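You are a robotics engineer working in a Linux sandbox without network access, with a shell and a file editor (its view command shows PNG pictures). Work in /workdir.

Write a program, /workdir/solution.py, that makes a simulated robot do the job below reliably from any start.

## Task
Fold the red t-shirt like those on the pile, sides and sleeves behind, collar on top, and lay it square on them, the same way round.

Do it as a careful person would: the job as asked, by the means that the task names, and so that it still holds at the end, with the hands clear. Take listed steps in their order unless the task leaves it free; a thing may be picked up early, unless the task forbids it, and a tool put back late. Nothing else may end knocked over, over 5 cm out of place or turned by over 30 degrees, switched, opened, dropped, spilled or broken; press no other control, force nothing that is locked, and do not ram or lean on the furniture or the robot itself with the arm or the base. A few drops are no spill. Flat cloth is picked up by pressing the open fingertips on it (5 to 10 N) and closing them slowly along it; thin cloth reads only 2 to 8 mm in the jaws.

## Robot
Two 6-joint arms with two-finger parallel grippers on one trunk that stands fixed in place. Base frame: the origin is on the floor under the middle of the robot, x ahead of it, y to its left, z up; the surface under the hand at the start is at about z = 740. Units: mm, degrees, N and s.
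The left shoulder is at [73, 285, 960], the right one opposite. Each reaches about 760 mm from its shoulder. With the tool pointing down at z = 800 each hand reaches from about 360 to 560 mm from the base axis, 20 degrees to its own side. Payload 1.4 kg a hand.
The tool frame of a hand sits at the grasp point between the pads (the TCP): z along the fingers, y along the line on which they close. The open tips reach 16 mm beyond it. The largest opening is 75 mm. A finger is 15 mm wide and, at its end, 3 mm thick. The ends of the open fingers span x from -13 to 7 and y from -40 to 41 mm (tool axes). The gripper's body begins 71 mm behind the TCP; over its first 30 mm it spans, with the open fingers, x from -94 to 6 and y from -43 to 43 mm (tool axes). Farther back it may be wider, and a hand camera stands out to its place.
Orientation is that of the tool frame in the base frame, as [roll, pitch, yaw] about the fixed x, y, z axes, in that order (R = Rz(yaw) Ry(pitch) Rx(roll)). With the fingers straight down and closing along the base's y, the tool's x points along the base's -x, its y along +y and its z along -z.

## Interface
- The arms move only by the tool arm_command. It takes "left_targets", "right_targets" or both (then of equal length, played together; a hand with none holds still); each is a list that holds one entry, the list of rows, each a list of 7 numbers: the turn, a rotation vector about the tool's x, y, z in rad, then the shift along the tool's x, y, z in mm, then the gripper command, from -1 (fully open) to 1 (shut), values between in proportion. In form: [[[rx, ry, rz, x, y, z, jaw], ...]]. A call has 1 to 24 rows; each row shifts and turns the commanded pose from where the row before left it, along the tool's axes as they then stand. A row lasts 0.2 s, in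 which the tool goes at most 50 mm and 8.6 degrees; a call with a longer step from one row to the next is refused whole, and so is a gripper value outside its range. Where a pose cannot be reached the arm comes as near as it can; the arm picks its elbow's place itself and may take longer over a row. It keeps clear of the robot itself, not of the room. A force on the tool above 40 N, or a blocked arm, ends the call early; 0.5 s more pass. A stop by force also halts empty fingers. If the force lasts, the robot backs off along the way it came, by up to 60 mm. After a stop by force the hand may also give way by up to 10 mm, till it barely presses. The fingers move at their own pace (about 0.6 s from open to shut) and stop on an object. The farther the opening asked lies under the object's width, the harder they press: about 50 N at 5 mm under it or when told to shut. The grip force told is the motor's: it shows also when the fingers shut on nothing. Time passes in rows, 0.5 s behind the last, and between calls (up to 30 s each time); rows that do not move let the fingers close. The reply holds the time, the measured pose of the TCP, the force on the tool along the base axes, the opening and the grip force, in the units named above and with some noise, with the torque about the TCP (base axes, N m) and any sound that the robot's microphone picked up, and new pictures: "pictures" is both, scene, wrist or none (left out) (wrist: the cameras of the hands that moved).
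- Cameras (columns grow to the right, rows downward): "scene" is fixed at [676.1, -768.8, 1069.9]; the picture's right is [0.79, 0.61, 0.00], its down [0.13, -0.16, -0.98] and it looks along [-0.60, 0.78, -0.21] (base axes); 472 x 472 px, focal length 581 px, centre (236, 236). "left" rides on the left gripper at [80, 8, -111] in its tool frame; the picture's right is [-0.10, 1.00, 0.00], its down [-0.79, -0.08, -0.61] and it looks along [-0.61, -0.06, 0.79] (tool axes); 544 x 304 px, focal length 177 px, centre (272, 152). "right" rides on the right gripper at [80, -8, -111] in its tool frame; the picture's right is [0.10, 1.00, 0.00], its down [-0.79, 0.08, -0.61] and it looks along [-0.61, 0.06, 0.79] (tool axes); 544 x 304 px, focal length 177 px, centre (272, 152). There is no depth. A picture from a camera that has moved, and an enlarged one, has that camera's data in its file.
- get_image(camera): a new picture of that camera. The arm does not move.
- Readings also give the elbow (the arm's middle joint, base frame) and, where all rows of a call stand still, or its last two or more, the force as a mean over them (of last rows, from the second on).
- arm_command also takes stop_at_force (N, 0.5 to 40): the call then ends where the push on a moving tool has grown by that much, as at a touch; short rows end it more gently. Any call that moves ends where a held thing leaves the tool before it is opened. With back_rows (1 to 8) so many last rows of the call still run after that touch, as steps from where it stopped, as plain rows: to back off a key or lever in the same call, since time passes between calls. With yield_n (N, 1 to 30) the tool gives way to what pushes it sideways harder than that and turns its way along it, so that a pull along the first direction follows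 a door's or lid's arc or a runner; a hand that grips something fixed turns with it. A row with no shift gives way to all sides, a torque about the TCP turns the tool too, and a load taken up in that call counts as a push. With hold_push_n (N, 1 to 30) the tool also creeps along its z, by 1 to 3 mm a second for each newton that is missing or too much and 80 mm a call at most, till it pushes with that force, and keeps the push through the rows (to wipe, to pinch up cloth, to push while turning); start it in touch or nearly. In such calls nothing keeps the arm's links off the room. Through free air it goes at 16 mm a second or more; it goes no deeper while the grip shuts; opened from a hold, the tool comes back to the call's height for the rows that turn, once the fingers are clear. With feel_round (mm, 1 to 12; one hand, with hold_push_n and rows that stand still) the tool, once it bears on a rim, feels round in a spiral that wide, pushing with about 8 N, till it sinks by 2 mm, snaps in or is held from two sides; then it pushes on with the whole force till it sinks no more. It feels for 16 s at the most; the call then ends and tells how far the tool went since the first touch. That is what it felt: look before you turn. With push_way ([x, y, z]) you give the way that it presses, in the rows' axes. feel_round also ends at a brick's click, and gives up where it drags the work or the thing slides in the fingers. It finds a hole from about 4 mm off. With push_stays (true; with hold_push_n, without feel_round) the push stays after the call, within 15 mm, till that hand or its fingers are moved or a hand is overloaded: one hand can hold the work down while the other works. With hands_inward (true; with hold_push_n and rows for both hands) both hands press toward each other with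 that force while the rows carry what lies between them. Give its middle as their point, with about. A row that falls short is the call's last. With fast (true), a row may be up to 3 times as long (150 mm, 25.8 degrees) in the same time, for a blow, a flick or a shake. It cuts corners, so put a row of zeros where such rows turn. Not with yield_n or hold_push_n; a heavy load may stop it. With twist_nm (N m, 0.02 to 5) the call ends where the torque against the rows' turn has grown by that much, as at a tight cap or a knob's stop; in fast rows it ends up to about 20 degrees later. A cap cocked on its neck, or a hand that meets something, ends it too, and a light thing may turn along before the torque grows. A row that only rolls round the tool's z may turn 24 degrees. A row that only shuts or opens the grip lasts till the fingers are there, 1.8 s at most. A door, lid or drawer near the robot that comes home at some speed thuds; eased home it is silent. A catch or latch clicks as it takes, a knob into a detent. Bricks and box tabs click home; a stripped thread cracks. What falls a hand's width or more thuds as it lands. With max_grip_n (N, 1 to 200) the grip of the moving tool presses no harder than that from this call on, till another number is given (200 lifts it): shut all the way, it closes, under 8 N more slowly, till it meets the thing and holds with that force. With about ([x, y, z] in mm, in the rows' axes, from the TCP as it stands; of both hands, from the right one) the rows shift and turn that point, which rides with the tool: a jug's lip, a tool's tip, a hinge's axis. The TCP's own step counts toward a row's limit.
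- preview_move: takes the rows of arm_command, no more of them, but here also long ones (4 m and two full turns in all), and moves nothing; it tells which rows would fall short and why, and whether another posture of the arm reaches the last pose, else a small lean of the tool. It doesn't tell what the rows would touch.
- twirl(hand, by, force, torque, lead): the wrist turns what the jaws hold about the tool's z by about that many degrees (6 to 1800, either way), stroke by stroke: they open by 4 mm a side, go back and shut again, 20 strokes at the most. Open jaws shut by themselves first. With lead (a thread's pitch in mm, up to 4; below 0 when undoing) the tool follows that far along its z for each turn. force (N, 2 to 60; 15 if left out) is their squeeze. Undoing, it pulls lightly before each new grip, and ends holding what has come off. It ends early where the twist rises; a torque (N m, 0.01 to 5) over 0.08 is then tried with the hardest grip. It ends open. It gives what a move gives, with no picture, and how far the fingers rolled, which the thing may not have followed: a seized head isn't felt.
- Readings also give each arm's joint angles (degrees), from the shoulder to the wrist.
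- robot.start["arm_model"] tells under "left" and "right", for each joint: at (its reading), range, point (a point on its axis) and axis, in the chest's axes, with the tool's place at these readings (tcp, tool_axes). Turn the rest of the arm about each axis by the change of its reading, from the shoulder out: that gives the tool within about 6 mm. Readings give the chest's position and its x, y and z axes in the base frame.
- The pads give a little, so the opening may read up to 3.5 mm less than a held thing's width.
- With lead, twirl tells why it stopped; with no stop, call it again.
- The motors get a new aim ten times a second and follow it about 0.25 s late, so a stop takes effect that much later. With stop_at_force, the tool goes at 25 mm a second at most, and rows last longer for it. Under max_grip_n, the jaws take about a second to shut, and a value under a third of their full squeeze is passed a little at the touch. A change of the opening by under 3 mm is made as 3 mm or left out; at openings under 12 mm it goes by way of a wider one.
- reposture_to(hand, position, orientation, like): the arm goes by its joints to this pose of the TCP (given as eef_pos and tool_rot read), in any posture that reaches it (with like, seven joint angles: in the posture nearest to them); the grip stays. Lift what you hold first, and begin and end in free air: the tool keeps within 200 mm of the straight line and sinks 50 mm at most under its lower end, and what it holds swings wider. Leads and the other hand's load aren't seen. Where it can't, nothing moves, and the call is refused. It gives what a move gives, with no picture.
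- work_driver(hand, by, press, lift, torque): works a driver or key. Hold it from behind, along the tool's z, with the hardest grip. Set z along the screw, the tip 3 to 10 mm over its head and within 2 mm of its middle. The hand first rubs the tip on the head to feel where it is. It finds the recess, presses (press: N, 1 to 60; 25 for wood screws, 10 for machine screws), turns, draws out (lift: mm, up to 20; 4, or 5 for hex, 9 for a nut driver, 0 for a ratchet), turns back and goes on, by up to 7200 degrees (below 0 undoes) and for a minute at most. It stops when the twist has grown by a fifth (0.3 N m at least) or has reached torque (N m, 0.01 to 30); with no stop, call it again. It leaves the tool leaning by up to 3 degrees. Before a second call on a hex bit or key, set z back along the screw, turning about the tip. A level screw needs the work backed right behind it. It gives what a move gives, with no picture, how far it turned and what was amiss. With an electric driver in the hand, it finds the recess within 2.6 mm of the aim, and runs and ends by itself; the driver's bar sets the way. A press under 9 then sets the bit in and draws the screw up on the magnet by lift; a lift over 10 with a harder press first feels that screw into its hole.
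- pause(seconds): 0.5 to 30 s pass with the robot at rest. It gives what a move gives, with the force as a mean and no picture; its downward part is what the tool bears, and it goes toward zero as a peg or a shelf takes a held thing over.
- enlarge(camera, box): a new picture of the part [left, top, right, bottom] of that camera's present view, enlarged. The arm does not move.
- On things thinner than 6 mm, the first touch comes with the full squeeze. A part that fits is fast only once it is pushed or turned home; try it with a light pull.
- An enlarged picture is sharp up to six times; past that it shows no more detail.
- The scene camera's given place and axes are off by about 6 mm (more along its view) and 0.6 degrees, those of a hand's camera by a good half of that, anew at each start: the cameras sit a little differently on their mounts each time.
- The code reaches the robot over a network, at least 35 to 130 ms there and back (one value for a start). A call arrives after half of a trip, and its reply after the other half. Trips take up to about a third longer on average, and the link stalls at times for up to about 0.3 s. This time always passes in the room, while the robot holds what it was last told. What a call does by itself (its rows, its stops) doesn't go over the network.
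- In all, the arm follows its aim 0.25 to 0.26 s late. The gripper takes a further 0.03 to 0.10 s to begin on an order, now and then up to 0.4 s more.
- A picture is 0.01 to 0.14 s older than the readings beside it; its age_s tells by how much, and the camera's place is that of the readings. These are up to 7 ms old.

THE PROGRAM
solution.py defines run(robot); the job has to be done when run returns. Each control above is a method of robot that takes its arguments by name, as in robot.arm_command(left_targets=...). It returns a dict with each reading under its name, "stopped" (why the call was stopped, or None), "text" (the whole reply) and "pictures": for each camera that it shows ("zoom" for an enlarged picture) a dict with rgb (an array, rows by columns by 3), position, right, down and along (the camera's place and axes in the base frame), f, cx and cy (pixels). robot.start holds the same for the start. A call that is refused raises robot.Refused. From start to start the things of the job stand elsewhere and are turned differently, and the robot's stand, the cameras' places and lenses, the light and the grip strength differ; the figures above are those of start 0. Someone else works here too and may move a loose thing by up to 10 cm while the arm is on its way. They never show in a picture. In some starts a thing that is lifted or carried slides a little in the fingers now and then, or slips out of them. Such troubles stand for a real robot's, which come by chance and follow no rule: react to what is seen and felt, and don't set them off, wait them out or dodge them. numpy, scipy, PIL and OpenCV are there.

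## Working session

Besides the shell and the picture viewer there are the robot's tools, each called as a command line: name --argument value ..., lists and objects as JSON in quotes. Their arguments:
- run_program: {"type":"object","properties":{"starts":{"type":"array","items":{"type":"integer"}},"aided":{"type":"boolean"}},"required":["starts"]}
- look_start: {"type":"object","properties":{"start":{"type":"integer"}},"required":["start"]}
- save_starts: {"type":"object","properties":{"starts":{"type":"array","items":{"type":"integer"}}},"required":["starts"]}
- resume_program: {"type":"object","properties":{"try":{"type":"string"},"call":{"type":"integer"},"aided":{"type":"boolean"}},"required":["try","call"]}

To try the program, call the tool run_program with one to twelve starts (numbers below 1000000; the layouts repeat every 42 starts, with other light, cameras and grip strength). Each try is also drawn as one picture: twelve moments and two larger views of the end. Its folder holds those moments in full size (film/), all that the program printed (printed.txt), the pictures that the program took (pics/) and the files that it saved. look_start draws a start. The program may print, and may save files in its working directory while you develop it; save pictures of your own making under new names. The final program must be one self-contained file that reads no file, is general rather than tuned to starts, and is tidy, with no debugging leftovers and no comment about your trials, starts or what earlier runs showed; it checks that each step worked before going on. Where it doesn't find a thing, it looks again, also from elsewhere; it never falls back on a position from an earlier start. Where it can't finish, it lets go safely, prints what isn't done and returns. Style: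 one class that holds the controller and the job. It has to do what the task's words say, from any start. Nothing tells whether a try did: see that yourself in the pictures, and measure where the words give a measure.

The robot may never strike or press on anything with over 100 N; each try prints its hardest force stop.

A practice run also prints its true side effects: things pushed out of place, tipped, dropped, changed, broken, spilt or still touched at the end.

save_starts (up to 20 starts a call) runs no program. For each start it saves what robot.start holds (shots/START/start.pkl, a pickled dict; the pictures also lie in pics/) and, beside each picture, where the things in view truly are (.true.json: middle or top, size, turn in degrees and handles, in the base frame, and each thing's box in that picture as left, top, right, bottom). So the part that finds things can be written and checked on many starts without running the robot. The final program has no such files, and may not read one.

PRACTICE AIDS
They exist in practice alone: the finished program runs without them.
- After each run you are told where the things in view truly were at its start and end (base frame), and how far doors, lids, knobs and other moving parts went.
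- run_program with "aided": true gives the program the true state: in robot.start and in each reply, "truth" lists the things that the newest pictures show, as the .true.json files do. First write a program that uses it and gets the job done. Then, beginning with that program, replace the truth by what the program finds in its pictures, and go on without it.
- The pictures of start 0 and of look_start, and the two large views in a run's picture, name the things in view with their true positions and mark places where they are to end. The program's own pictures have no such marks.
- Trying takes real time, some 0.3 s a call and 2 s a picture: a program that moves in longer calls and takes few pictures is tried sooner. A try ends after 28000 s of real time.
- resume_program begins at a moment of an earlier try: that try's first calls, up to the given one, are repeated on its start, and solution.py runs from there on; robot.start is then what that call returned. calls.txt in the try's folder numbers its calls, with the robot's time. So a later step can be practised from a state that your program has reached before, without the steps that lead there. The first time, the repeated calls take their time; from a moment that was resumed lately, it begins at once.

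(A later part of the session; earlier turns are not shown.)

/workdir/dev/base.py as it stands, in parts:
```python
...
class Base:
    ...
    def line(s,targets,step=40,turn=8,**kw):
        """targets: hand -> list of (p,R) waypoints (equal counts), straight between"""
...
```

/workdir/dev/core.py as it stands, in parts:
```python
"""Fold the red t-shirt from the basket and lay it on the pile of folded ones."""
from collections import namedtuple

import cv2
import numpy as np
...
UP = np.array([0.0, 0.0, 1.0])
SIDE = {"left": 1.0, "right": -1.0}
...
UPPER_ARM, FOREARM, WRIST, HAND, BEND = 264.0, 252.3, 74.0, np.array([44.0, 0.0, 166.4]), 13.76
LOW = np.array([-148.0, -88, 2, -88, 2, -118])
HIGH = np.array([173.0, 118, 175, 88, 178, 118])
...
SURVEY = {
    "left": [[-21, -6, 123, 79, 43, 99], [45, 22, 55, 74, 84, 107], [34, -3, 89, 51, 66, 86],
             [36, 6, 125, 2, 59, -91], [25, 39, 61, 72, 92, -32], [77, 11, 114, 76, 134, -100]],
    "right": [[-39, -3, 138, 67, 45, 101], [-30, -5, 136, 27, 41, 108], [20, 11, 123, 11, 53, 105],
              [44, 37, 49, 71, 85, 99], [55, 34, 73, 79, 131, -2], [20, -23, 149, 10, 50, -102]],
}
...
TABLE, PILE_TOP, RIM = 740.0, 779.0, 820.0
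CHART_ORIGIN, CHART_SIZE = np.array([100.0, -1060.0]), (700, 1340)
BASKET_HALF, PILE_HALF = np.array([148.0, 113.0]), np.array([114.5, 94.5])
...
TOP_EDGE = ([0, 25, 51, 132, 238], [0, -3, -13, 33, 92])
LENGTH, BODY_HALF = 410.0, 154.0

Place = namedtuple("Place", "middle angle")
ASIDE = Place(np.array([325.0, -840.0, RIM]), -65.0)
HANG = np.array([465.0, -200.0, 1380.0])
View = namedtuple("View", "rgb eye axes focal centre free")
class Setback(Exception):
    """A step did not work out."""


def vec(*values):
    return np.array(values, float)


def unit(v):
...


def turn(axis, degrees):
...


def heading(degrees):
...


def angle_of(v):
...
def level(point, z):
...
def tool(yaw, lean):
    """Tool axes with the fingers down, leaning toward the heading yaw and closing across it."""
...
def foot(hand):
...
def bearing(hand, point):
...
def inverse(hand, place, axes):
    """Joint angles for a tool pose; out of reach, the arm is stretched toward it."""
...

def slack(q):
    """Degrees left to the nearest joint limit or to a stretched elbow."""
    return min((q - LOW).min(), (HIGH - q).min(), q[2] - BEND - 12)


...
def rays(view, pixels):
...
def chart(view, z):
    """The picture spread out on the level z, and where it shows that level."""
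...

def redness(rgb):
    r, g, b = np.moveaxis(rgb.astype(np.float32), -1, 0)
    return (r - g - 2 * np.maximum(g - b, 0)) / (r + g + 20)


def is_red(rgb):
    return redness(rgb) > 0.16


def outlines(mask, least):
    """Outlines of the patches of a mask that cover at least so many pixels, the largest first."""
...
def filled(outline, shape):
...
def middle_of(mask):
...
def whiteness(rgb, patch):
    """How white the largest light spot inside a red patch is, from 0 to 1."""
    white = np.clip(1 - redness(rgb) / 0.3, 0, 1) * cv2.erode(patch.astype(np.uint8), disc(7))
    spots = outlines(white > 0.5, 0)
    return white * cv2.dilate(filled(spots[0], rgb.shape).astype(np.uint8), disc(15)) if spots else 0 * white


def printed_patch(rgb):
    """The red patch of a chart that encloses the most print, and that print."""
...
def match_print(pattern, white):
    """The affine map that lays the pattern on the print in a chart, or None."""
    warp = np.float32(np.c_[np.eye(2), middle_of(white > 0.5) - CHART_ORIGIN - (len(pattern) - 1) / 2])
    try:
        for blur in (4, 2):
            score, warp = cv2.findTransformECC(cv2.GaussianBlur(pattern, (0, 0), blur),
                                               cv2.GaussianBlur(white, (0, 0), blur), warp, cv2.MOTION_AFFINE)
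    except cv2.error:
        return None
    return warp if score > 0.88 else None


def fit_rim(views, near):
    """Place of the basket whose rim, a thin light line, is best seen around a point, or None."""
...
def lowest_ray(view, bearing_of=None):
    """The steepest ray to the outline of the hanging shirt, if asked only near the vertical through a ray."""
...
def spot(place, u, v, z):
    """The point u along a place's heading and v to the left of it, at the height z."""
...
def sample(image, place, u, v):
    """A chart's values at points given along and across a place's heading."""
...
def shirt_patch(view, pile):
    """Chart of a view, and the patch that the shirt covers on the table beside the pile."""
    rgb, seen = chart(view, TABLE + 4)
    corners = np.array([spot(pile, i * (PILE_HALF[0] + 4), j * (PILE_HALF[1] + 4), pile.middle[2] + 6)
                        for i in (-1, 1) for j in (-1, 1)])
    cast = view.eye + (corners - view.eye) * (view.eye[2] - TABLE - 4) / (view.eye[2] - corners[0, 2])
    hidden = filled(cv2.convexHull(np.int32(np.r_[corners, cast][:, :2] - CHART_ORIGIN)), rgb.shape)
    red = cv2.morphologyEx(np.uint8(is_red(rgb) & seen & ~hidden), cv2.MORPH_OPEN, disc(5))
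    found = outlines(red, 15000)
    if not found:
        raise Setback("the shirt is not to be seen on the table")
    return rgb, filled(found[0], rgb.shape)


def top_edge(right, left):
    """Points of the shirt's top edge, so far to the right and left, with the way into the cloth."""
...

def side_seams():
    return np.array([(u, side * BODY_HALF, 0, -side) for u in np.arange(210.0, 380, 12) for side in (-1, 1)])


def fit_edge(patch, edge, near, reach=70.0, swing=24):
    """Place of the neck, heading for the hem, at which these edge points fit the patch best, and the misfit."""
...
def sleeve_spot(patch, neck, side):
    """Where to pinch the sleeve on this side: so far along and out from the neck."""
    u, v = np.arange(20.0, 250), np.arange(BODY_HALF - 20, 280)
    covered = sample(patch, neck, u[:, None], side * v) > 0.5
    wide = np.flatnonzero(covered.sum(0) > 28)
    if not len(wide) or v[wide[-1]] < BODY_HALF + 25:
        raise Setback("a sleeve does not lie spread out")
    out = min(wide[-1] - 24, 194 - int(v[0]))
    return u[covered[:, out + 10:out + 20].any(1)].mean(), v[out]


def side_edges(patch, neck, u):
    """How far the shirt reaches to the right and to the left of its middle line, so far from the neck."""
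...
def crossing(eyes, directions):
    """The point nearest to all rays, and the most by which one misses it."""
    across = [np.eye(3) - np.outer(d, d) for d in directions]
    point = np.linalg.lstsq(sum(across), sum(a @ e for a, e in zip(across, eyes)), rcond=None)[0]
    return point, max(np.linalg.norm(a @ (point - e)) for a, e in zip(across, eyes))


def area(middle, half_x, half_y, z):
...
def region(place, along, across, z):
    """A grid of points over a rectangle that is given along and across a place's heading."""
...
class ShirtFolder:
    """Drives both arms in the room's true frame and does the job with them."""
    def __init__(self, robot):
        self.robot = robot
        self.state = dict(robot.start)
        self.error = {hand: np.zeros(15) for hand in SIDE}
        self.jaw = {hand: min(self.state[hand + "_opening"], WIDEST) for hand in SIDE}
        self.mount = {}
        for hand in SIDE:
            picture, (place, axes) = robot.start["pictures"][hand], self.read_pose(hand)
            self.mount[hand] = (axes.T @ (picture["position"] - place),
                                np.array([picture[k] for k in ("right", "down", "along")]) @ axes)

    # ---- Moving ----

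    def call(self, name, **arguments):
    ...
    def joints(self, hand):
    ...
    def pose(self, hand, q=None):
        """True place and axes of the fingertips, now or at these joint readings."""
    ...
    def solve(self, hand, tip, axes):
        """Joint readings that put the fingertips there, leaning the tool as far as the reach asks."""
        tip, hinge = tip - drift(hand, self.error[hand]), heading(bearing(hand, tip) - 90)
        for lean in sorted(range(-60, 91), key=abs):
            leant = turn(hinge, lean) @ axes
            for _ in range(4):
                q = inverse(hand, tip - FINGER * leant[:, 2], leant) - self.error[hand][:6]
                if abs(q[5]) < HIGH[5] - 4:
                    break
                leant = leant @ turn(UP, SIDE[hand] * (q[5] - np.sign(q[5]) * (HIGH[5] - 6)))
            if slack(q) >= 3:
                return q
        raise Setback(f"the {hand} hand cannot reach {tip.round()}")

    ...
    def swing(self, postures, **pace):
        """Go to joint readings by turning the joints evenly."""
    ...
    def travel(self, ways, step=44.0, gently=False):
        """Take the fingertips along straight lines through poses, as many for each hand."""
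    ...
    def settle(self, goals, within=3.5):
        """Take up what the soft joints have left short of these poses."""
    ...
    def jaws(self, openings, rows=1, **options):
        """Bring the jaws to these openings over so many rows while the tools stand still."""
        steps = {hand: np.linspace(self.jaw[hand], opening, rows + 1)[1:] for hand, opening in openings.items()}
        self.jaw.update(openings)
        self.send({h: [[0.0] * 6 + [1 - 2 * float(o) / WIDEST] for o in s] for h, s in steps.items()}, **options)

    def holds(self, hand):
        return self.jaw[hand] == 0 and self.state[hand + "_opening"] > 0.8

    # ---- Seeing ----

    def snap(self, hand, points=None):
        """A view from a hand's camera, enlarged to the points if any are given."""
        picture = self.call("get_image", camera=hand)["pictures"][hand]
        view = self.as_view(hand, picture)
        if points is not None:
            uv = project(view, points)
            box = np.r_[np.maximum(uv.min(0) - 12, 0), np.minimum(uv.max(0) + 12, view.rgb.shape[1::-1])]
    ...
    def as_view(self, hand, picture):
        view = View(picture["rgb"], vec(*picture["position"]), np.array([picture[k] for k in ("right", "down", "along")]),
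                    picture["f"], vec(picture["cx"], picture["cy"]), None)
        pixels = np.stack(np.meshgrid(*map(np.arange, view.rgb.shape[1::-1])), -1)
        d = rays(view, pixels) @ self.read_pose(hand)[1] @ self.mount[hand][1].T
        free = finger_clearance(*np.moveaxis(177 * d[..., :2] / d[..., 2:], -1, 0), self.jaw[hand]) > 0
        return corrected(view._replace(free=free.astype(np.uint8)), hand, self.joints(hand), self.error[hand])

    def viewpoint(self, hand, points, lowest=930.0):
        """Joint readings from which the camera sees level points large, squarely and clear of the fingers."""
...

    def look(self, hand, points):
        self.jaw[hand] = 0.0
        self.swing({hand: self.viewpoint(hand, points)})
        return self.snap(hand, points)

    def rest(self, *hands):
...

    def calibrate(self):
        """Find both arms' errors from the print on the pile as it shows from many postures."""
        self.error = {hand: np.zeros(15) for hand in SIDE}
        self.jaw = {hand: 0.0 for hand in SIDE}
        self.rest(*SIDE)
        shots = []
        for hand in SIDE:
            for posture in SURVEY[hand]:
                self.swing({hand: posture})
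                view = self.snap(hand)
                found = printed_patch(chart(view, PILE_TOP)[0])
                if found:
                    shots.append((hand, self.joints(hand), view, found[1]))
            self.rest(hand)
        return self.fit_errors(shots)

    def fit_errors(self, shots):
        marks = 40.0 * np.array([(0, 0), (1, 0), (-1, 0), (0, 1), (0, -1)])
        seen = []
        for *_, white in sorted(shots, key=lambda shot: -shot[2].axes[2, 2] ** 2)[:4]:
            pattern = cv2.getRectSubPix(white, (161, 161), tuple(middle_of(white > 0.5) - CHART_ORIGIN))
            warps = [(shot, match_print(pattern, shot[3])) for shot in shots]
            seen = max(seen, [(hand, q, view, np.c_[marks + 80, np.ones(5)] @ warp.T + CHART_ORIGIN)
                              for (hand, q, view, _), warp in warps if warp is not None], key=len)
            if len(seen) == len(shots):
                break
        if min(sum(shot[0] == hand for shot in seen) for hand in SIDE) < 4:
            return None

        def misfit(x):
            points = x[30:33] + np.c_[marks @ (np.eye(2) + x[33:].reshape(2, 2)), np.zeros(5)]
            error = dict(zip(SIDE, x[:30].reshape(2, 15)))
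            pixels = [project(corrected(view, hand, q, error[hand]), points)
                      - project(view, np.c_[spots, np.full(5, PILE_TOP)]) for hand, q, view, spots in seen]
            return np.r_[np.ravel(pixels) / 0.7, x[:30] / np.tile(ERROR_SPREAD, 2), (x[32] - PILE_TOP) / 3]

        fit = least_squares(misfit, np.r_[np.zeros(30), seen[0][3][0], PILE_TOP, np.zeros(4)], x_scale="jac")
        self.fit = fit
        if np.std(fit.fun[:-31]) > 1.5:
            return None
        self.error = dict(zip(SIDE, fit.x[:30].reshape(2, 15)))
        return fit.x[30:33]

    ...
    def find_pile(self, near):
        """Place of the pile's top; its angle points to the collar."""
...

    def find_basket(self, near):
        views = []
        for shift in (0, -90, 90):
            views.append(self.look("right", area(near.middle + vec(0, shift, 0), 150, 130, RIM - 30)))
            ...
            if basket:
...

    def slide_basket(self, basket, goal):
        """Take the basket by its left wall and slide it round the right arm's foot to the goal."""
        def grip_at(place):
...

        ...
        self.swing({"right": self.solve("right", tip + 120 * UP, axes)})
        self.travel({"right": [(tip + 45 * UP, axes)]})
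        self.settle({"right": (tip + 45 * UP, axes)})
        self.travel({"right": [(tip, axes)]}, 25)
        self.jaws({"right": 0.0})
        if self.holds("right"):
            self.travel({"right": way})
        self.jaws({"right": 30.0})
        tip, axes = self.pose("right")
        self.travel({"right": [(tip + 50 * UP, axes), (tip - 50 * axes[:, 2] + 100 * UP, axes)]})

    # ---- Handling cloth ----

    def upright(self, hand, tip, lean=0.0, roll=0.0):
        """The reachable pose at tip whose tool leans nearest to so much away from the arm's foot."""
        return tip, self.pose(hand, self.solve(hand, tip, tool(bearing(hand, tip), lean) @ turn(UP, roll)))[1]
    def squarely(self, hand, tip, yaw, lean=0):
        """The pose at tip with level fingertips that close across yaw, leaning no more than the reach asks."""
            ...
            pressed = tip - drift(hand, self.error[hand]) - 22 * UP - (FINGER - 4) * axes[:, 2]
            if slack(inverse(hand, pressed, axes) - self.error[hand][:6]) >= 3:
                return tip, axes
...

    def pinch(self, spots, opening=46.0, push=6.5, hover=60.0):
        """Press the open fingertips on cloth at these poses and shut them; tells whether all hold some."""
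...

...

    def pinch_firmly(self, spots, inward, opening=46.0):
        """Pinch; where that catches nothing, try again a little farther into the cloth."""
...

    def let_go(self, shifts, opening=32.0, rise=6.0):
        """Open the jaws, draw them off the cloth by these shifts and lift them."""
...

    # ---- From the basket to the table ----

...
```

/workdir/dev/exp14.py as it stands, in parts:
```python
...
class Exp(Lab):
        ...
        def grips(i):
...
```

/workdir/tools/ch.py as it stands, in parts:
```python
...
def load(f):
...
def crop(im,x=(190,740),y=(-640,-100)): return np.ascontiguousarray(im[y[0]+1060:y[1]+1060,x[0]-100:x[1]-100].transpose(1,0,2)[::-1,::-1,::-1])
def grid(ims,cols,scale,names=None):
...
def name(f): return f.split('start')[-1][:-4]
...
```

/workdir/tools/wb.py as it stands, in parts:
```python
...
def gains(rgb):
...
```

```bash
cd /workdir && cp dev/core.py dev/core16.py && python3 - <<'EOF'
import re
s=open('dev/core.py').read()
def rep(a,b,n=1):
    global s
    assert s.count(a)>=1,a
    s=s.replace(a,b,n)
rep('''LENGTH, BODY_HALF = 410.0, 154.0
''','''LENGTH, BODY_HALF = 410.0, 154.0
# The strip that is left once the sides are folded in: its half width, and where the hands take it.
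STRIP_HALF, GRIP_ACROSS, GRIP_FROM, GRIP_TO = 88.0, 58.0, 14.0, 68.0
SLEEVE_SHIFT, SLEEVE_STROKE, HEM = -8.0, 55.0, False
''')
rep('''ASIDE = Place''','''BASKET_ZONE = Place(np.array([420.0, -310.0, RIM]), 0.0)
ASIDE = Place''')
rep('''def slack(q):
    """Degrees left to the nearest joint limit or to a stretched elbow."""
    return min((q - LOW).min(), (HIGH - q).min(), q[2] - BEND - 12)
''','''def comfortable(q, height):
    """Whether no joint is near its limit, nor the elbow stretched; only the table is worth a long reach."""
    return min((q - LOW).min(), (HIGH - q).min()) >= 3 and q[2] - BEND >= np.interp(height, [800, 1000], [15, 36])
''')
rep("            if slack(q) >= 3:\n","            if comfortable(q, tip[2]):\n")
rep("if slack(inverse(hand, pressed, axes) - self.error[hand][:6]) >= 3:","if comfortable(inverse(hand, pressed, axes) - self.error[hand][:6], TABLE):")
rep('''def redness(rgb):''','''def white_balance(rgb):
    """Gains that take the colour cast out of a camera's picture of the grey table."""
    light = rgb.min(2)
    grey = np.median(rgb[light >= np.percentile(light, 60)], 0)
    return grey.min() / grey


def redness(rgb):''')
rep("redness(rgb) > 0.16","redness(rgb) > 0.2")
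rep("np.clip(1 - redness(rgb) / 0.3, 0, 1)","np.clip(1.15 - redness(rgb) / 0.3, 0, 1)")
rep('''        self.mount = {}
''','''        self.mount, self.gains, self.grips = {}, {}, {}
        self.pile = None
''')
rep('''np.array([picture[k] for k in ("right", "down", "along")]) @ axes)
''','''np.array([picture[k] for k in ("right", "down", "along")]) @ axes)
            self.gains[hand] = white_balance(picture["rgb"])
''')
rep('''        view = View(picture["rgb"], vec(*picture["position"]), np.array([picture[k] for k in ("right", "down", "along")]),
                    picture["f"], vec(picture["cx"], picture["cy"]), None)
''','''        view = View(np.uint8(picture["rgb"] * self.gains[hand]), vec(*picture["position"]),
                    np.array([picture[k] for k in ("right", "down", "along")]), picture["f"],
                    vec(picture["cx"], picture["cy"]), None)
''')
rep('''def side_seams():
    return np.array([(u, side * BODY_HALF, 0, -side) for u in np.arange(210.0, 380, 12) for side in (-1, 1)])
''','''def body_outline():
    """Points round the flat shirt without its sleeves, with the way into the cloth."""
    seams = [(u, side * BODY_HALF, 0, -side) for u in np.arange(210.0, 380, 12) for side in (-1, 1)]
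    return np.r_[top_edge(125, 125), seams, [(LENGTH + 8, v, -1, 0) for v in np.arange(-120.0, 121, 20)]]
''')
rep('''    """Where to pinch the sleeve on this side: so far along and out from the neck."""''','''    """Where to pinch the sleeve on this side, so far along and out from the neck; None if it is not spread out."""''')
rep('''        raise Setback("a sleeve does not lie spread out")
''','''        return None
''')
rep('''    """Chart of a view, and the patch that the shirt covers on the table beside the pile."""''','''    """The patch of the chart that the shirt covers beside the pile, and whether its print shows."""''')
rep('''    found = outlines(red, 15000)
    if not found:
        raise Setback("the shirt is not to be seen on the table")
    return rgb, filled(found[0], rgb.shape)
''','''    found = outlines(red, 8000)
    if not found:
        return None, False
    patch = filled(found[0], rgb.shape)
    return patch, (whiteness(rgb, patch) > 0.5).sum() > 1000
''')
a=s.index('    def calibrate(self):'); b=s.index('    def fit_errors')
s=s[:a]+'''    def calibrate(self):
        """Find both arms' errors from the print on the pile as it shows from many postures; gives its place."""
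        self.jaw = {hand: 0.0 for hand in SIDE}
        self.rest(*SIDE)
        for aside in (0, 6, -6):
            shots = []
            for hand in SIDE:
                for posture in SURVEY[hand]:
                    self.swing({hand: posture + vec(aside, 0, 0, 0, 0, 0)})
                    view = self.snap(hand)
                    found = printed_patch(chart(view, PILE_TOP)[0])
                    if found:
                        shots.append((hand, self.joints(hand), view, found[1]))
                self.rest(hand)
            mark = self.fit_errors(shots)
            if mark is not None:
                return mark
        raise Setback("the print on the pile is not to be made out")

'''+s[b:]
rep('''    def fit_errors(self, shots):
''','''    def fit_errors(self, shots):
        """Set the arms' errors so that all views of the print agree; gives its place, or None if they don't."""
''')
rep("key=lambda shot: -shot[2].axes[2, 2] ** 2)[:4]:","key=lambda shot: -shot[2].axes[2, 2] ** 2):")
rep("        self.fit = fit\n","")
a=s.index('    def find_basket'); b=s.index('    def slide_basket')
s=s[:a]+'''    def find_basket(self, *places):
        """Place of the basket, looked for from several sides round each of these places."""
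        for near in places:
            views = []
            for shift in (0, -90, 90):
                self.aim("right", area(near.middle + vec(0, shift, 0), 150, 130, RIM - 30))
                views.append(self.snap("right"))
                basket = fit_rim(views, near)
                if basket:
                    return basket
        raise Setback("the basket is not to be seen")

    def move_basket(self, basket, goal):
        """Slide the basket to the goal, again if it does not stand there; gives its place."""
        for _ in range(4):
            basket = self.find_basket(*((goal, basket) if self.slide_basket(basket, goal) else (basket, goal)))
            if np.linalg.norm(basket.middle - goal.middle) < 28 and abs(basket.angle - goal.angle) < 12:
                return basket
        raise Setback("the basket does not go where it should")

'''+s[b:]
rep('''slide it round the right arm's foot to the goal."""''','''slide it round the right arm's foot; tells whether it was held."""''')
rep('''        self.travel({"right": [(tip + 45 * UP, axes)]})
        self.settle(''','''        self.hover_check(basket)
        self.travel({"right": [(tip + 45 * UP, axes)]})
        self.settle(''')
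rep('''        if self.holds("right"):
            self.travel({"right": way})
''','''        held = self.holds("right")
        if held:
            self.travel({"right": way})
''')
rep('''(tip - 50 * axes[:, 2] + 100 * UP, axes)]})
''','''(tip - 50 * axes[:, 2] + 100 * UP, axes)]})
        return held

    def hover_check(self, basket):
        pass
''')
rep('''    def look(self, hand, points):
        self.jaw[hand] = 0.0
        self.swing({hand: self.viewpoint(hand, points)})
        return''','''    def aim(self, hand, points):
        self.jaw[hand] = 0.0
        self.swing({hand: self.viewpoint(hand, points)})

    def look(self, hand, points):
        self.aim(hand, points)
        return''')
a=s.index('    def pinch_firmly'); b=s.index('    def let_go')
s=s[:a]+'''    def pinch_firmly(self, spots, inward, opening=46.0, hover=60.0):
        """Pinch; where that catches nothing, try again a little farther into the cloth."""
        for again in range(3):
            if self.pinch({hand: (tip + 6 * again * inward, axes) for hand, (tip, axes) in spots.items()},
                          opening + 6 * again, 6.5 + 1.5 * again, hover):
                return
            self.let_go({hand: np.zeros(3) for hand in spots}, 44.0)
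        raise Setback("the fingers catch no cloth")

'''+s[b:]
rep("def pinch(self, spots, opening=46.0, push=6.5, hover=60.0):","def pinch(self, spots, opening, push, hover):")
a=s.index('    # ---- From the basket to the table')
s=s[:a]+'''    def set_down(self):
        """Lay down what the hands still hold, well beside the pile, and take them away."""
        holding = [hand for hand in SIDE if self.holds(hand)]
        for hand in SIDE:
            tip, axes = self.pose(hand)
            if holding[-1:] == [hand]:
                free = vec(380, -340 + 60 * SIDE[hand], 1180)
                self.travel({hand: [(level(tip, max(tip[2], 1180)), axes), self.upright(hand, free, 45),
                                    self.upright(hand, level(free, TABLE + 50))]})
            self.jaws({hand: 44.0})
            tip, axes = self.pose(hand)
            self.travel({hand: [(level(tip - 40 * axes[:, 2], max(tip[2], 960)), axes)]})
            self.rest(hand)

    # ---- From the basket to the table ----

    def take_from_basket(self, basket):
        """Pinch the sleeve at the near end of the heap and lift it; tells whether the shirt was in the basket."""
        view = self.look("right", area(basket.middle - 50 * heading(basket.angle), 90, 90, TABLE + 10))
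        along = heading(basket.angle)
        heaps = [o + CHART_ORIGIN for o in outlines(is_red(chart(view, TABLE + 8)[0]), 4000)]
        heaps = [o for o in heaps if np.linalg.norm(o.mean(0) - basket.middle[:2]) < 170]
        if not heaps:
            return False
        tip = spot(Place(level(heaps[0][np.argmin(heaps[0] @ along[:2])], 0), basket.angle), 17, -8, TABLE + 6)
        axes = self.pose("right", self.solve("right", tip + 10 * UP, tool(basket.angle, 0)))[1]
        self.watch_post()
        self.pinch_firmly({"right": (tip, axes)}, along, 45.0, 130.0)
        base, toward = level(foot("right"), 0), bearing("right", tip)
        way = [self.upright("right", base + r * heading(toward + a) + z * UP, lean)
               for r, a, z, lean in ((550, 8, 1200, 65), (500, 18, 1350, 90))]
        self.travel({"right": [(level(tip, 940), axes)] + way})
        return True

    def take_from_table(self, toward):
        """Pinch the corner of the shirt that lies farthest toward this heading and lift it."""
        border = outlines(self.survey(self.place_for_shirt(262, 20, 268), (-30, 420), (-230, 230))[0], 0)[0] + CHART_ORIGIN
        corner = border[np.argmax(border @ heading(toward)[:2])]
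        inward = unit(level(border[np.linalg.norm(border - corner, axis=1) < 50].mean(0) - corner, 0))
        tip = level(corner, TABLE + 6) + 26 * inward
        self.pinch_firmly({"right": self.squarely("right", tip, bearing("right", tip))}, inward, 40.0)
        self.travel({"right": [self.upright("right", level(tip, 1000), 30), self.upright("right", vec(480, -330, 1320), 85)]})
        self.watch_post()

    def watch_post(self, height=1053.0, lean=55.0):
        """Turn the left camera to where the hanging shirt ends."""
        toward = bearing("left", HANG)
        self.jaw["left"] = 56.0
        self.swing({"left": self.solve("left", level(HANG, height) - 175 * heading(toward), tool(toward, lean))})

    def sight_low_tip(self, bearing_of=None):
        """The left camera's place and its ray to the low tip of the hanging shirt, once that is at rest."""
        last = np.zeros(3)
        for _ in range(7):
            view = self.snap("left")
            ray = lowest_ray(view, bearing_of)
            if ray is None:
                raise Setback("no shirt hangs from the right hand")
            if np.linalg.norm(ray - last) < 0.015:
                break
            last = ray
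            self.call("pause", seconds=0.5)
        return view.eye, unit(ray)

    def catch_low_tip(self):
        """Let the shirt hang from the right hand and take its lowest corner with the left."""
        self.swing({"right": self.solve("right", HANG, tool(15, 90))}, gently=True)
        for _ in range(3):
            above = self.sight_low_tip()
            self.watch_post(1020.0, 85.0)
            tip = crossing(*zip(above, self.sight_low_tip(above[1])))
            if np.linalg.norm(tip - level(HANG, 980)) < 170:
                axes = tool(bearing("left", tip), 90)
                self.travel({"left": [(tip + ahead * axes[:, 2] + up * UP, axes) for ahead, up in ((-95, -10), (-30, -20))]})
                self.travel({"left": [(tip + 22 * axes[:, 2] + 13 * UP, axes)]})
                self.jaws({"left": 0.0})
                if self.holds("left"):
                    return
            self.watch_post()
        raise Setback("the left hand does not catch the hanging shirt")

    def place_for_shirt(self, x, angle, margin):
        """Where the neck is to lie, so that the left sleeve is clear of the pile."""
        edge = min(spot(self.pile, u, -PILE_HALF[1], 0)[1] for u in (-PILE_HALF[0], 0))
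        return Place(vec(x, edge - margin, TABLE), angle)

    def spread(self):
        """Draw the shirt out on the table by the two corners held; gives where its neck should then lie."""
        neck = self.place_for_shirt(297, 36, 275)
        neck.middle[1] = min(neck.middle[1], -392)
        span = np.linalg.norm(self.pose("left")[0] - self.pose("right")[0]) + 18
        angle, roll = neck.angle - 48, {"left": 70, "right": -60}
        end = spot(neck, 414, 106, 0) - span / 2 * heading(angle + 90)
        run = (end[0] - 208) / heading(angle)[0]

        def station(share, z, lean):
            return end - (1 - share) * run * heading(angle), angle, z, lean

        def go(*stations, **pace):
            self.travel({hand: [self.upright(hand, spot(Place(middle, a), 0, side * span / 2, TABLE + z + 4 * side),
                                             lean, roll[hand]) for middle, a, z, lean in stations]
                         for hand, side in SIDE.items()}, **pace)
            self.check_hold(*SIDE)

        go((vec(420, -290, 0), 0, 460, 75))
        go(station(0, 325, 30), gently=True)
        go(station(0.07, 265, 30), station(0.55, 135, 20), station(0.88, 48, 5), station(1, 22, 0), step=36)
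        self.jaws({"left": 40.0, "right": 44.0})
        ways = {}
        for hand in SIDE:
            tip, axes = self.pose(hand)
            back = -35 * axes[:, 2] + 8 * UP if hand == "left" else 14 * heading(neck.angle - 70) + 10 * UP
            ways[hand] = [(tip + back, axes), (tip + 1.5 * back + 70 * UP, axes)]
        self.travel(ways, 25)
        return Place(spot(neck, 8, 30, TABLE), neck.angle - 3)

    # ---- Folding ----

    def survey(self, near, along, across):
        """The patch that the shirt covers and whether its print shows, seen with the left hand out of the way."""
        self.jaw = {hand: 0.0 for hand in SIDE}
        self.swing({"left": self.solve("left", vec(380, 70, 1000), tool(-70, 25))})
        for points in (region(near, along, across, TABLE), area(vec(430, -420, 0), 220, 280, TABLE)):
            patch, face_up = shirt_patch(self.look("right", points), self.pile)
            if patch is not None:
                return patch, face_up
        raise Setback("the shirt is not to be seen on the table")

    def take_top(self, neck, across, near, far):
        """Pinch the cloth between near and far behind the neck with both hands, so far to either side."""
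        tips = {hand: spot(neck, (near + far) / 2, side * across, TABLE + 10 + 2 * side) for hand, side in SIDE.items()}
        spots = {"left": self.squarely("left", tips["left"], bearing("left", tips["left"]), 30),
                 "right": self.squarely("right", tips["right"], neck.angle - 65, -10)}
        self.pinch_firmly(spots, heading(neck.angle), far - near)
        self.grips = {hand: (SIDE[hand] * across, turn(UP, -neck.angle) @ axes) for hand, (_, axes) in spots.items()}

    def carry(self, *stations, **pace):
        """Take the held top edge through stations: a place, how far along it, a height and a stretch."""
        self.travel({hand: [(spot(place, u, v + SIDE[hand] * stretch, z), turn(UP, place.angle) @ axes)
                            for place, u, z, stretch in stations] for hand, (v, axes) in self.grips.items()}, **pace)
        self.check_hold(*SIDE)

    def shake_out(self, neck, goal):
        """Lift the shirt by its shoulders and lay it flat, face down, with the neck at the goal."""
        self.take_top(neck, 132.0, 37.0, 83.0)
        self.carry((neck, 105, TABLE + 130, 0), (goal, 200, TABLE + 400, 3), step=36)
        self.carry((goal, 425, TABLE + 372, 4), gently=True)
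        self.carry((goal, 415, TABLE + 322, 4), (goal, 218, TABLE + 172, 4), (goal, 85, TABLE + 46, 4),
                   (goal, 60, TABLE + 20, 4), step=33)
        self.let_go({hand: -30 * heading(goal.angle) for hand in SIDE}, 36.0, 6)

    def flatten(self, neck):
        """Shake the roughly spread shirt out till it lies flat; gives its neck and where to pinch the sleeves."""
        patch, face_up = self.survey(neck, (-30, 220), (-220, 220))
        neck, misfit = fit_edge(patch, top_edge(110, 238), neck)
        if misfit > 1.1:
            raise Setback("the shoulders do not show")
        if face_up:
            raise FaceUp("the shirt lies face up")
        goal = self.place_for_shirt(256, 20, 268)
        for _ in range(3):
            self.shake_out(neck, goal)
            patch, _ = self.survey(goal, (-30, 420), (-230, 230))
            neck, misfit = fit_edge(patch, body_outline(), goal)
            sleeves = {side: sleeve_spot(patch, neck, side) for side in (-1, 1)}
            if misfit < 1.5 and all(sleeves.values()) and fit_edge(patch, top_edge(66, 66), neck, 15, 6)[1] < 0.9:
                return neck, sleeves
            if misfit > 2.5:
                break
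        raise Setback("the shirt does not lie flat")

    def turn_over(self, goal, axes, rise):
        """Take the cloth in the right hand along an arch, so high, to the goal."""
        tip, first = self.pose("right")
        spin = Rotation.from_matrix(first.T @ axes).as_rotvec()
        self.travel({"right": [(tip + (goal - tip) * (1 - np.cos(np.pi * t)) / 2 + rise * np.sin(np.pi * t) * UP,
                                first @ Rotation.from_rotvec(t * spin).as_matrix()) for t in np.linspace(0, 1, 7)[1:]]}, 33)
        self.check_hold("right")

    def fold_side(self, neck, side, u, v):
        """Turn a side over onto the back by its sleeve, pinched at u, v, and smooth the sleeve out."""
        inward, axes = -side * heading(neck.angle + 90), tool(neck.angle, 0)
        self.pinch_firmly({"right": self.squarely("right", spot(neck, u, side * v, TABLE + 6), neck.angle)}, inward)
        root = v - 23
        goal = spot(neck, u + SLEEVE_SHIFT, side * (2 * STRIP_HALF - root + 18), TABLE + 23 + 3 * side)
        self.turn_over(goal, axes, 0.7 * (root - STRIP_HALF))
        short = np.clip(2 * (self.fold_edge(neck, side) - STRIP_HALF), 0, 60)
        self.travel({"right": [(goal + short * inward, axes)]}, 25)
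        self.let_go({"right": SLEEVE_STROKE * inward}, 32.0, 2)

    def fold_edge(self, neck, side):
        """How far from the middle line the fold lies that the right hand is making."""
        rgb, seen = chart(self.snap("right"), TABLE + 8)
        v = np.arange(50.0, 200)
        bare = sample(seen & ~is_red(rgb), neck, np.arange(60.0, 111, 5)[:, None], side * v) > 0.5
        bare = np.minimum(bare[:, :-6], bare[:, 6:])
        return np.median(v[bare.argmax(1)])

    def fold_hem(self, neck, side, half):
        inward = -side * heading(neck.angle + 90)
        self.pinch_firmly({"right": self.squarely("right", spot(neck, 345, side * 124, TABLE + 6), neck.angle)}, inward)
        self.turn_over(spot(neck, 345, side * (2 * half - 101), TABLE + 18), self.pose("right")[1], 22)
        self.let_go({"right": 40 * inward}, 30.0, 0)

    def find_strip(self, near, length):
        """Place of the folded strip's neck, midway between its sides."""
        patch, _ = self.survey(near, (-30, length), (-130, 150))
        neck, misfit = fit_edge(patch, top_edge(66, 66), near)
        right, left = side_edges(patch, neck, np.arange(40, 181, 20))
        if misfit > 1.2 or not 145 < np.median(right + left) < 225 or max(right + left) > 250:
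            raise Setback("the sides are not folded in properly")
        return Place(spot(neck, 0, (left - right)[:3].mean() / 2, TABLE), neck.angle)

    def draw_near(self, neck):
        """Drag the collar end of the strip well into the left arm's reach; gives its new place."""
        tip = spot(neck, 40, 62, TABLE + 8)
        toward = level(foot("left") - tip, 0)
        distance = np.linalg.norm(toward) - 600
        if distance < 20:
            return neck
        shift, twist = distance * unit(toward), -distance / 5
        self.pinch_firmly({"right": self.squarely("right", tip, neck.angle - 90)}, heading(neck.angle))
        self.travel({"right": [(level(tip + shift, TABLE + 14), turn(UP, twist) @ self.pose("right")[1])]}, 20)
        self.let_go({"right": -20 * heading(neck.angle + twist)}, 40.0)
        return self.find_strip(Place(neck.middle + shift, neck.angle + twist), 220)

    def lay_on_pile(self, neck):
        """Hang the strip over the pile, lay its lower half toward the robot and its upper half back over that."""
        pile, top = self.pile, self.pile.middle[2]
        drop, end = LENGTH + 7 - GRIP_TO, PILE_HALF[0] - 7 - GRIP_TO
        self.take_top(neck, GRIP_ACROSS, GRIP_FROM, GRIP_TO)
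        self.carry((neck, 85, TABLE + 130, 0), (neck._replace(angle=neck.angle - 6), 100, TABLE + drop + 86, 0), step=36)
        self.carry((pile, -28, top + drop + 48, 0), gently=True)
        self.carry((pile, -38, top + drop - 8, 0), (pile, -138, top + drop - 148, 0), step=30)
        self.carry((pile, -42, top + drop - 228, 0), (pile, end, top + 32, 3), step=30)
        self.let_go({hand: (GRIP_TO + 8) * heading(pile.angle) for hand in SIDE}, 30.0, 0)

    def inspect(self):
        """Look whether the shirt lies square on the pile."""
        self.rest("right")
        view = self.look("left", area(self.pile.middle, 160, 150, PILE_TOP + 10))
        self.rest("left")
        return view

    # ---- The job ----

    def make_strip(self, basket):
        """Get the shirt out, flat and folded to a strip, beginning anew from a corner if a step fails."""
        toward, in_basket = -70, True
        for _ in range(6):
            try:
                in_basket = in_basket and self.take_from_basket(basket)
                if not in_basket:
                    self.take_from_table(toward)
                    toward = 45
                self.catch_low_tip()
                in_basket = False
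                neck, sleeves = self.flatten(self.spread())
                for side, (u, v) in sleeves.items():
                    if HEM:
                        self.fold_hem(neck, side, STRIP_HALF - 6)
                    self.fold_side(neck, side, u, v)
                return self.draw_near(self.find_strip(neck, 420))
            except Setback as setback:
                print(f"Beginning anew: {setback}.")
                toward = 120 if isinstance(setback, FaceUp) else toward
                self.set_down()
        raise Setback("the shirt would not fold")

    def work(self):
        """Do the job; where that cannot be, let go safely and say what is not done."""
        undone = ["the shirt is not folded on the pile"]
        try:
            self.pile = self.find_pile(self.calibrate() + vec(50, 0, 0))
            self.rest("left")
            home = self.find_basket(BASKET_ZONE)
            undone.append("the basket is not back in its place")
            basket = self.move_basket(home, ASIDE)
            neck = self.make_strip(basket)
            self.rest("right")
            self.pile = self.find_pile(self.pile.middle)
            self.lay_on_pile(neck)
            undone.pop(0)
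            self.inspect()
            self.move_basket(self.find_basket(basket), home)
            self.rest("right")
        except (Setback, self.robot.Refused) as trouble:
            print(f"Not done: {' and '.join(undone)} ({trouble}).")
            with suppress(Setback, self.robot.Refused):
                self.set_down()


def run(robot):
    ShirtFolder(robot).work()
'''
rep("from collections import namedtuple\n","from collections import namedtuple\nfrom contextlib import suppress\n")
rep('''    """A step did not work out."""
''','''    """A step did not work out."""


class FaceUp(Setback):
    """The shirt has come to lie on its back."""
''')
rep('''    # ---- Seeing ----''','''    def check_hold(self, *hands):
        if not all(map(self.holds, hands)):
            raise Setback("the shirt slipped from the fingers")

    # ---- Seeing ----''')
rep('''    """The point nearest to all rays, and the most by which one misses it."""''','''    """The point nearest to all rays."""''')
rep('''    point = np.linalg.lstsq(sum(across), sum(a @ e for a, e in zip(across, eyes)), rcond=None)[0]
    return point, max(np.linalg.norm(a @ (point - e)) for a, e in zip(across, eyes))
''','''    return np.linalg.lstsq(sum(across), sum(a @ e for a, e in zip(across, eyes)), rcond=None)[0]
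''')
open('dev/core.py','w').write(s)
EOF
cat > tools/chk.py <<'EOF'
"""offline check of the vision on saved pictures (white balance applied for old runs)"""
import sys,glob; sys.path[:0]=['/workdir/dev','/workdir/tools']
from ch import *
np.set_printoptions(precision=1,suppress=True,linewidth=200)
def get(f):
    d=load(f); run=f.rsplit('/',1)[0]
    if int(run.split('/')[-1][:3])<17: d['view']=d['view']._replace(rgb=np.uint8(d['view'].rgb*white_balance(cv2.imread(f"{run}/pics/000_{d['hand']}.png")[...,::-1])))
    P=d['things']['pile']; d['pile']=Place(level(np.array(P['centre'])+d['off'],779),P['yaw']+90); T=d['things']['shirt']; d['neck']=np.array(T['neck'])+d['off']; d['c']=np.array(T['own_corners'])+d['off']; return d
class F(ShirtFolder):
    def __init__(s): pass
loc=lambda P,p:((p-P.middle)@turn(UP,P.angle)).round()
if __name__=='__main__':
  for run in sorted(glob.glob('runs/'+sys.argv[2]+'*')):
    what=sys.argv[1]
    if what=='cal':
        shots=[]
        for f in sorted(glob.glob(run+'/*_cal.pkl')):
            d=get(f); found=printed_patch(chart(d['view'],PILE_TOP)[0])
            if found: shots.append((d['hand'],d['q'],d['view'],found[1]))
        s=F(); r=s.fit_errors(shots); e=load(sorted(glob.glob(run+'/*.pkl'))[-1])['error']; print(run[5:],len(shots),r,r is not None and max(abs(s.error[h]-e[h])[:6].max() for h in SIDE).round(2)); continue
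    for f in sorted(glob.glob(f'{run}/*_{what}.pkl')):
        d=get(f)
        if what=='hang':
            o=load(f)['view']; import core16; a=lowest_ray(d['view']); b=core16.lowest_ray(o); print(name(f),None if a is None or b is None else round(np.linalg.norm(a-b),3),end=' '); continue
        if what=='pile':
            found=printed_patch(chart(d['view'],PILE_TOP)[0]); m,size,a=cv2.minAreaRect(outlines(found[0],0)[0]); a=(a+45)%90-45; print(name(f),np.array(size),loc(d['pile'],level(m+CHART_ORIGIN,779)),round(a-d['pile'].angle,1),loc(d['pile'],level(middle_of(found[1]>.5),779))); continue
        patch,up=shirt_patch(d['view'],d['pile']); N=Place(level(d['neck'],740)+vec(10,-10,0),{'first':33,'flat':20}.get(what,10))
        if what=='first': M,m=fit_edge(patch,top_edge(110,238),N); print(name(f),up,'%.2f %.0f'%(m,M.angle),loc(M,d['neck']))
        if what=='flat':
            M,m=fit_edge(patch,body_outline(),N); K,k=fit_edge(patch,top_edge(66,66),M,15,6); print(name(f),up,'%.2f %.1f true %.1f'%(m,M.angle,angle_of(d['c'][:2].mean(0)-d['neck'])),loc(M,d['neck']),'collar %.2f'%k,loc(M,K.middle),[np.round(sleeve_spot(patch,M,s) or 0) for s in(-1,1)])
        if what in('strip','dragged'): M,m=fit_edge(patch,top_edge(66,66),N); r,l=side_edges(patch,M,np.arange(40,181,20)); print(name(f),up,'%.2f %.0f'%(m,M.angle),loc(M,d['neck']),r+l)
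EOF
for w in pile first flat strip dragged hang; do echo; echo == $w; python3 -W ignore tools/chk.py $w 016; done; python3 -W ignore tools/chk.py first 015;  python3 -W ignore tools/chk.py cal 016
```

```text
== pile
120/13_pile [181. 222.] [-3.  0.  0.] 1.0 [-52.   1.   0.]
121/13_pile [221.  182.3] [-3.  2.  0.] 0.2 [-50.   4.   0.]
123/13_pile [222.8 182.7] [-3. -1.  0.] -1.0 [-52.  -1.   0.]
124/13_pile [185.8 220.2] [-7.  3.  0.] 0.6 [-54.   1.   0.]
125/13_pile [183.9 222. ] [-5. -2.  0.] -0.7 [-53.  -2.   0.]
127/13_pile [183. 221.] [-6. -3.  0.] 0.0 [-54.  -3.   0.]
128/13_pile [219.6 181.7] [-6. -0.  0.] -0.4 [-53.   1.   0.]
129/13_pile [220.  181.3] [-8. -4.  0.] 0.5 [-54.  -2.   0.]
130/13_pile [181.7 223.9] [-1. -2.  0.] -0.3 [-51.  -2.   0.]
131/13_pile [220. 183.] [-7.  0.  0.] -0.9 [-53.   1.   0.]
132/13_pile [224.  187.3] [-4. -1.  0.] -0.0 [-53.  -2.   0.]

== first
121/23_first False 0.30 31 [-1.  5.  2.]
124/24_first False 0.40 33 [-15.  13.   2.]
125/26_first False 0.28 32 [4. 2. 2.]
127/25_first False 0.43 32 [4. 0. 2.]
128/23_first False 0.23 35 [ 3. -1.  2.]
129/23_first False 0.39 35 [4. 9. 2.]
130/23_first False 0.30 33 [4. 3. 2.]
131/26_first False 0.40 31 [2. 1. 2.]

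== flat
124/25_flat False 2.13 16.9 true 17.9 [24.  3.  4.] collar 0.50 [ 1. -9.  0.] [array([ 84., 183.]), array([ 76., 187.])]
125/27_flat False 0.82 17.6 true 17.2 [3. 1. 2.] collar 0.15 [ 1. -0.  0.] [array([135., 176.]), array([111., 194.])]
127/26_flat False 0.87 17.3 true 17.3 [6. 0. 2.] collar 0.15 [ 1. -2.  0.] [array([115., 188.]), array([106., 192.])]
128/24_flat False 1.49 17.4 true 17.5 [3. 1. 3.] collar 0.40 [ 2. -1.  0.] [array([117., 194.]), array([114., 193.])]
129/24_flat False 0.82 18.0 true 18.2 [-2.  7.  2.] collar 0.18 [-0.  1.  0.] [array([126., 176.]), array([120., 194.])]
130/24_flat False 1.06 14.2 true 13.6 [-1.  5.  2.] collar 0.16 [ 0. -2.  0.] [array([120., 193.]), array([120., 194.])]
131/27_flat False 0.76 16.2 true 15.8 [ 3. -1.  2.] collar 0.18 [ 1. -2.  0.] [array([119., 194.]), array([116., 190.])]

== strip
124/30_strip False 1.51 25 [32.  0.  2.] [157. 166. 176. 173. 181. 199. 217. 235.]
125/32_strip False 0.17 15 [3. 3. 2.] [164. 175. 181. 184. 188. 193. 196. 199.]
127/31_strip False 0.31 10 [3. 2. 2.] [153. 155. 153. 153. 161. 169. 176. 183.]
128/29_strip False 0.15 14 [ 3. -2.  2.] [154. 158. 162. 164. 167. 173. 179. 183.]
129/29_strip False 0.18 16 [-1.  6.  2.] [146. 150. 150. 158. 164. 171. 174. 179.]
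130/29_strip False 0.17 8 [2. 5. 2.] [146. 156. 163. 173. 183. 192. 199. 206.]
131/32_strip False 0.22 15 [3. 1. 2.] [160. 163. 170. 175. 184. 191. 196. 198.]

== dragged
125/33_dragged False 0.20 9 [1. 6. 2.] [169. 173. 178. 184. 189. 192. 196. 197.]
128/30_dragged False 0.11 8 [ 4. -1.  2.] [154. 157. 162. 168. 175. 180. 185. 194.]
130/30_dragged False 0.32 3 [-2. 10.  2.] [151. 159. 166. 176. 185. 194. 201. 207.]

== hang
120/19_hang 0.001 120/20_hang 0.0 120/21_hang 0.0 120/22_hang 0.001 120/23_hang 0.001 121/19_hang 0.0 121/20_hang 0.0 121/21_hang 0.0 121/22_hang 0.012 123/19_hang 0.002 123/20_hang 0.0 123/21_hang 0.0 123/22_hang 0.0 124/19_hang 0.003 124/20_hang 0.0 124/21_hang 0.0 124/22_hang 0.0 124/23_hang 0.002 125/19_hang 0.002 125/20_hang 0.0 125/21_hang 0.0 125/22_hang 0.0 125/23_hang 0.0 125/24_hang 0.002 125/25_hang 0.0 127/19_hang 0.0 127/20_hang 0.005 127/21_hang 0.0 127/22_hang 0.001 127/23_hang 0.0 127/24_hang 0.0 128/19_hang 0.0 128/20_hang 0.0 128/21_hang 0.002 128/22_hang 0.001 129/19_hang 0.0 129/20_hang 0.0 129/21_hang 0.0 129/22_hang 0.0 130/19_hang 0.003 130/20_hang 0.004 130/21_hang 0.0 130/22_hang 0.001 131/19_hang 0.001 131/20_hang 0.003 131/21_hang 0.0 131/22_hang 0.003 131/23_hang 0.004 131/24_hang 0.006 131/25_hang 0.0 132/19_hang 0.0 132/20_hang 0.003 132/21_hang 0.002 132/22_hang 0.002 132/23_hang 0.001 108/23_first False 0.49 36 [13.  7.  2.]
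109/26_first False 0.54 38 [12.  4.  2.]
111/25_first False 0.53 36 [14.  5.  3.]
112/23_first False 0.63 38 [12.  5.  3.]
113/24_first False 0.64 36 [11.  2.  2.]
114/23_first False 2.49 -33 [78.  4.  6.]
115/27_first False 0.16 36 [4. 5. 2.]
116/24_first False 0.34 36 [1. 3. 2.]
117/23_first False 0.26 30 [3. 2. 2.]
118/23_first False 0.29 29 [5. 1. 2.]
016_start120 12 [311.1  -0.3 776.6] 0.09
016_start121 12 [306.4 -10.9 776.8] 0.04
016_start122 12 [296.7 -27.1 777.2] 3.49
016_start123 12 [295.4 -17.5 777. ] 0.18
016_start124 12 [301.4   3.5 776.1] 0.1
016_start125 12 [300.7  10.9 777. ] 0.02
016_start127 12 [311.2 -15.8 777. ] 0.25
016_start128 12 [317.2   5.9 776.8] 0.09
016_start129 12 [308.8 -28.1 777.1] 0.18
016_start130 12 [307.2   0.3 777.3] 0.19
016_start131 12 [307.5 -36.9 776.7] 0.04
016_start132 12 [307.7 -27.5 776.8] 0.02
```

```bash
cd /workdir && python3 -W ignore - <<'EOF'
import sys,glob; sys.path[:0]=['/workdir/dev','/workdir/tools']
from chk import *
ims=[];ns=[]
for f in [sorted(glob.glob(f'runs/{r}/*_first.pkl'))[-1] for r in ('016_start124','016_start125','016_start129','015_start112')]+[glob.glob('runs/016_start124/*_flat.pkl')[0]]:
    d=get(f); patch,_=shirt_patch(d['view'],d['pile']); rgb=chart(d['view'],744)[0]
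    E=body_outline() if 'flat' in f else top_edge(110,238)
    M,m=fit_edge(patch,E,Place(level(d['neck'],740),25))
    for u,v,*_ in E: cv2.circle(rgb,px(spot(M,u,v,0)),1,(0,255,255),-1)
    for v in(-132,132): cv2.line(rgb,px(spot(M,37,v,0)),px(spot(M,83,v,0)),(0,0,255),2)
    cv2.circle(rgb,px(d['neck']),3,(0,255,0),1); ims.append(crop(rgb,(190,560),(-640,-100))); ns.append(name(f))
grid(ims,3,0.95,ns)
EOF
```

```text
(no output)
```

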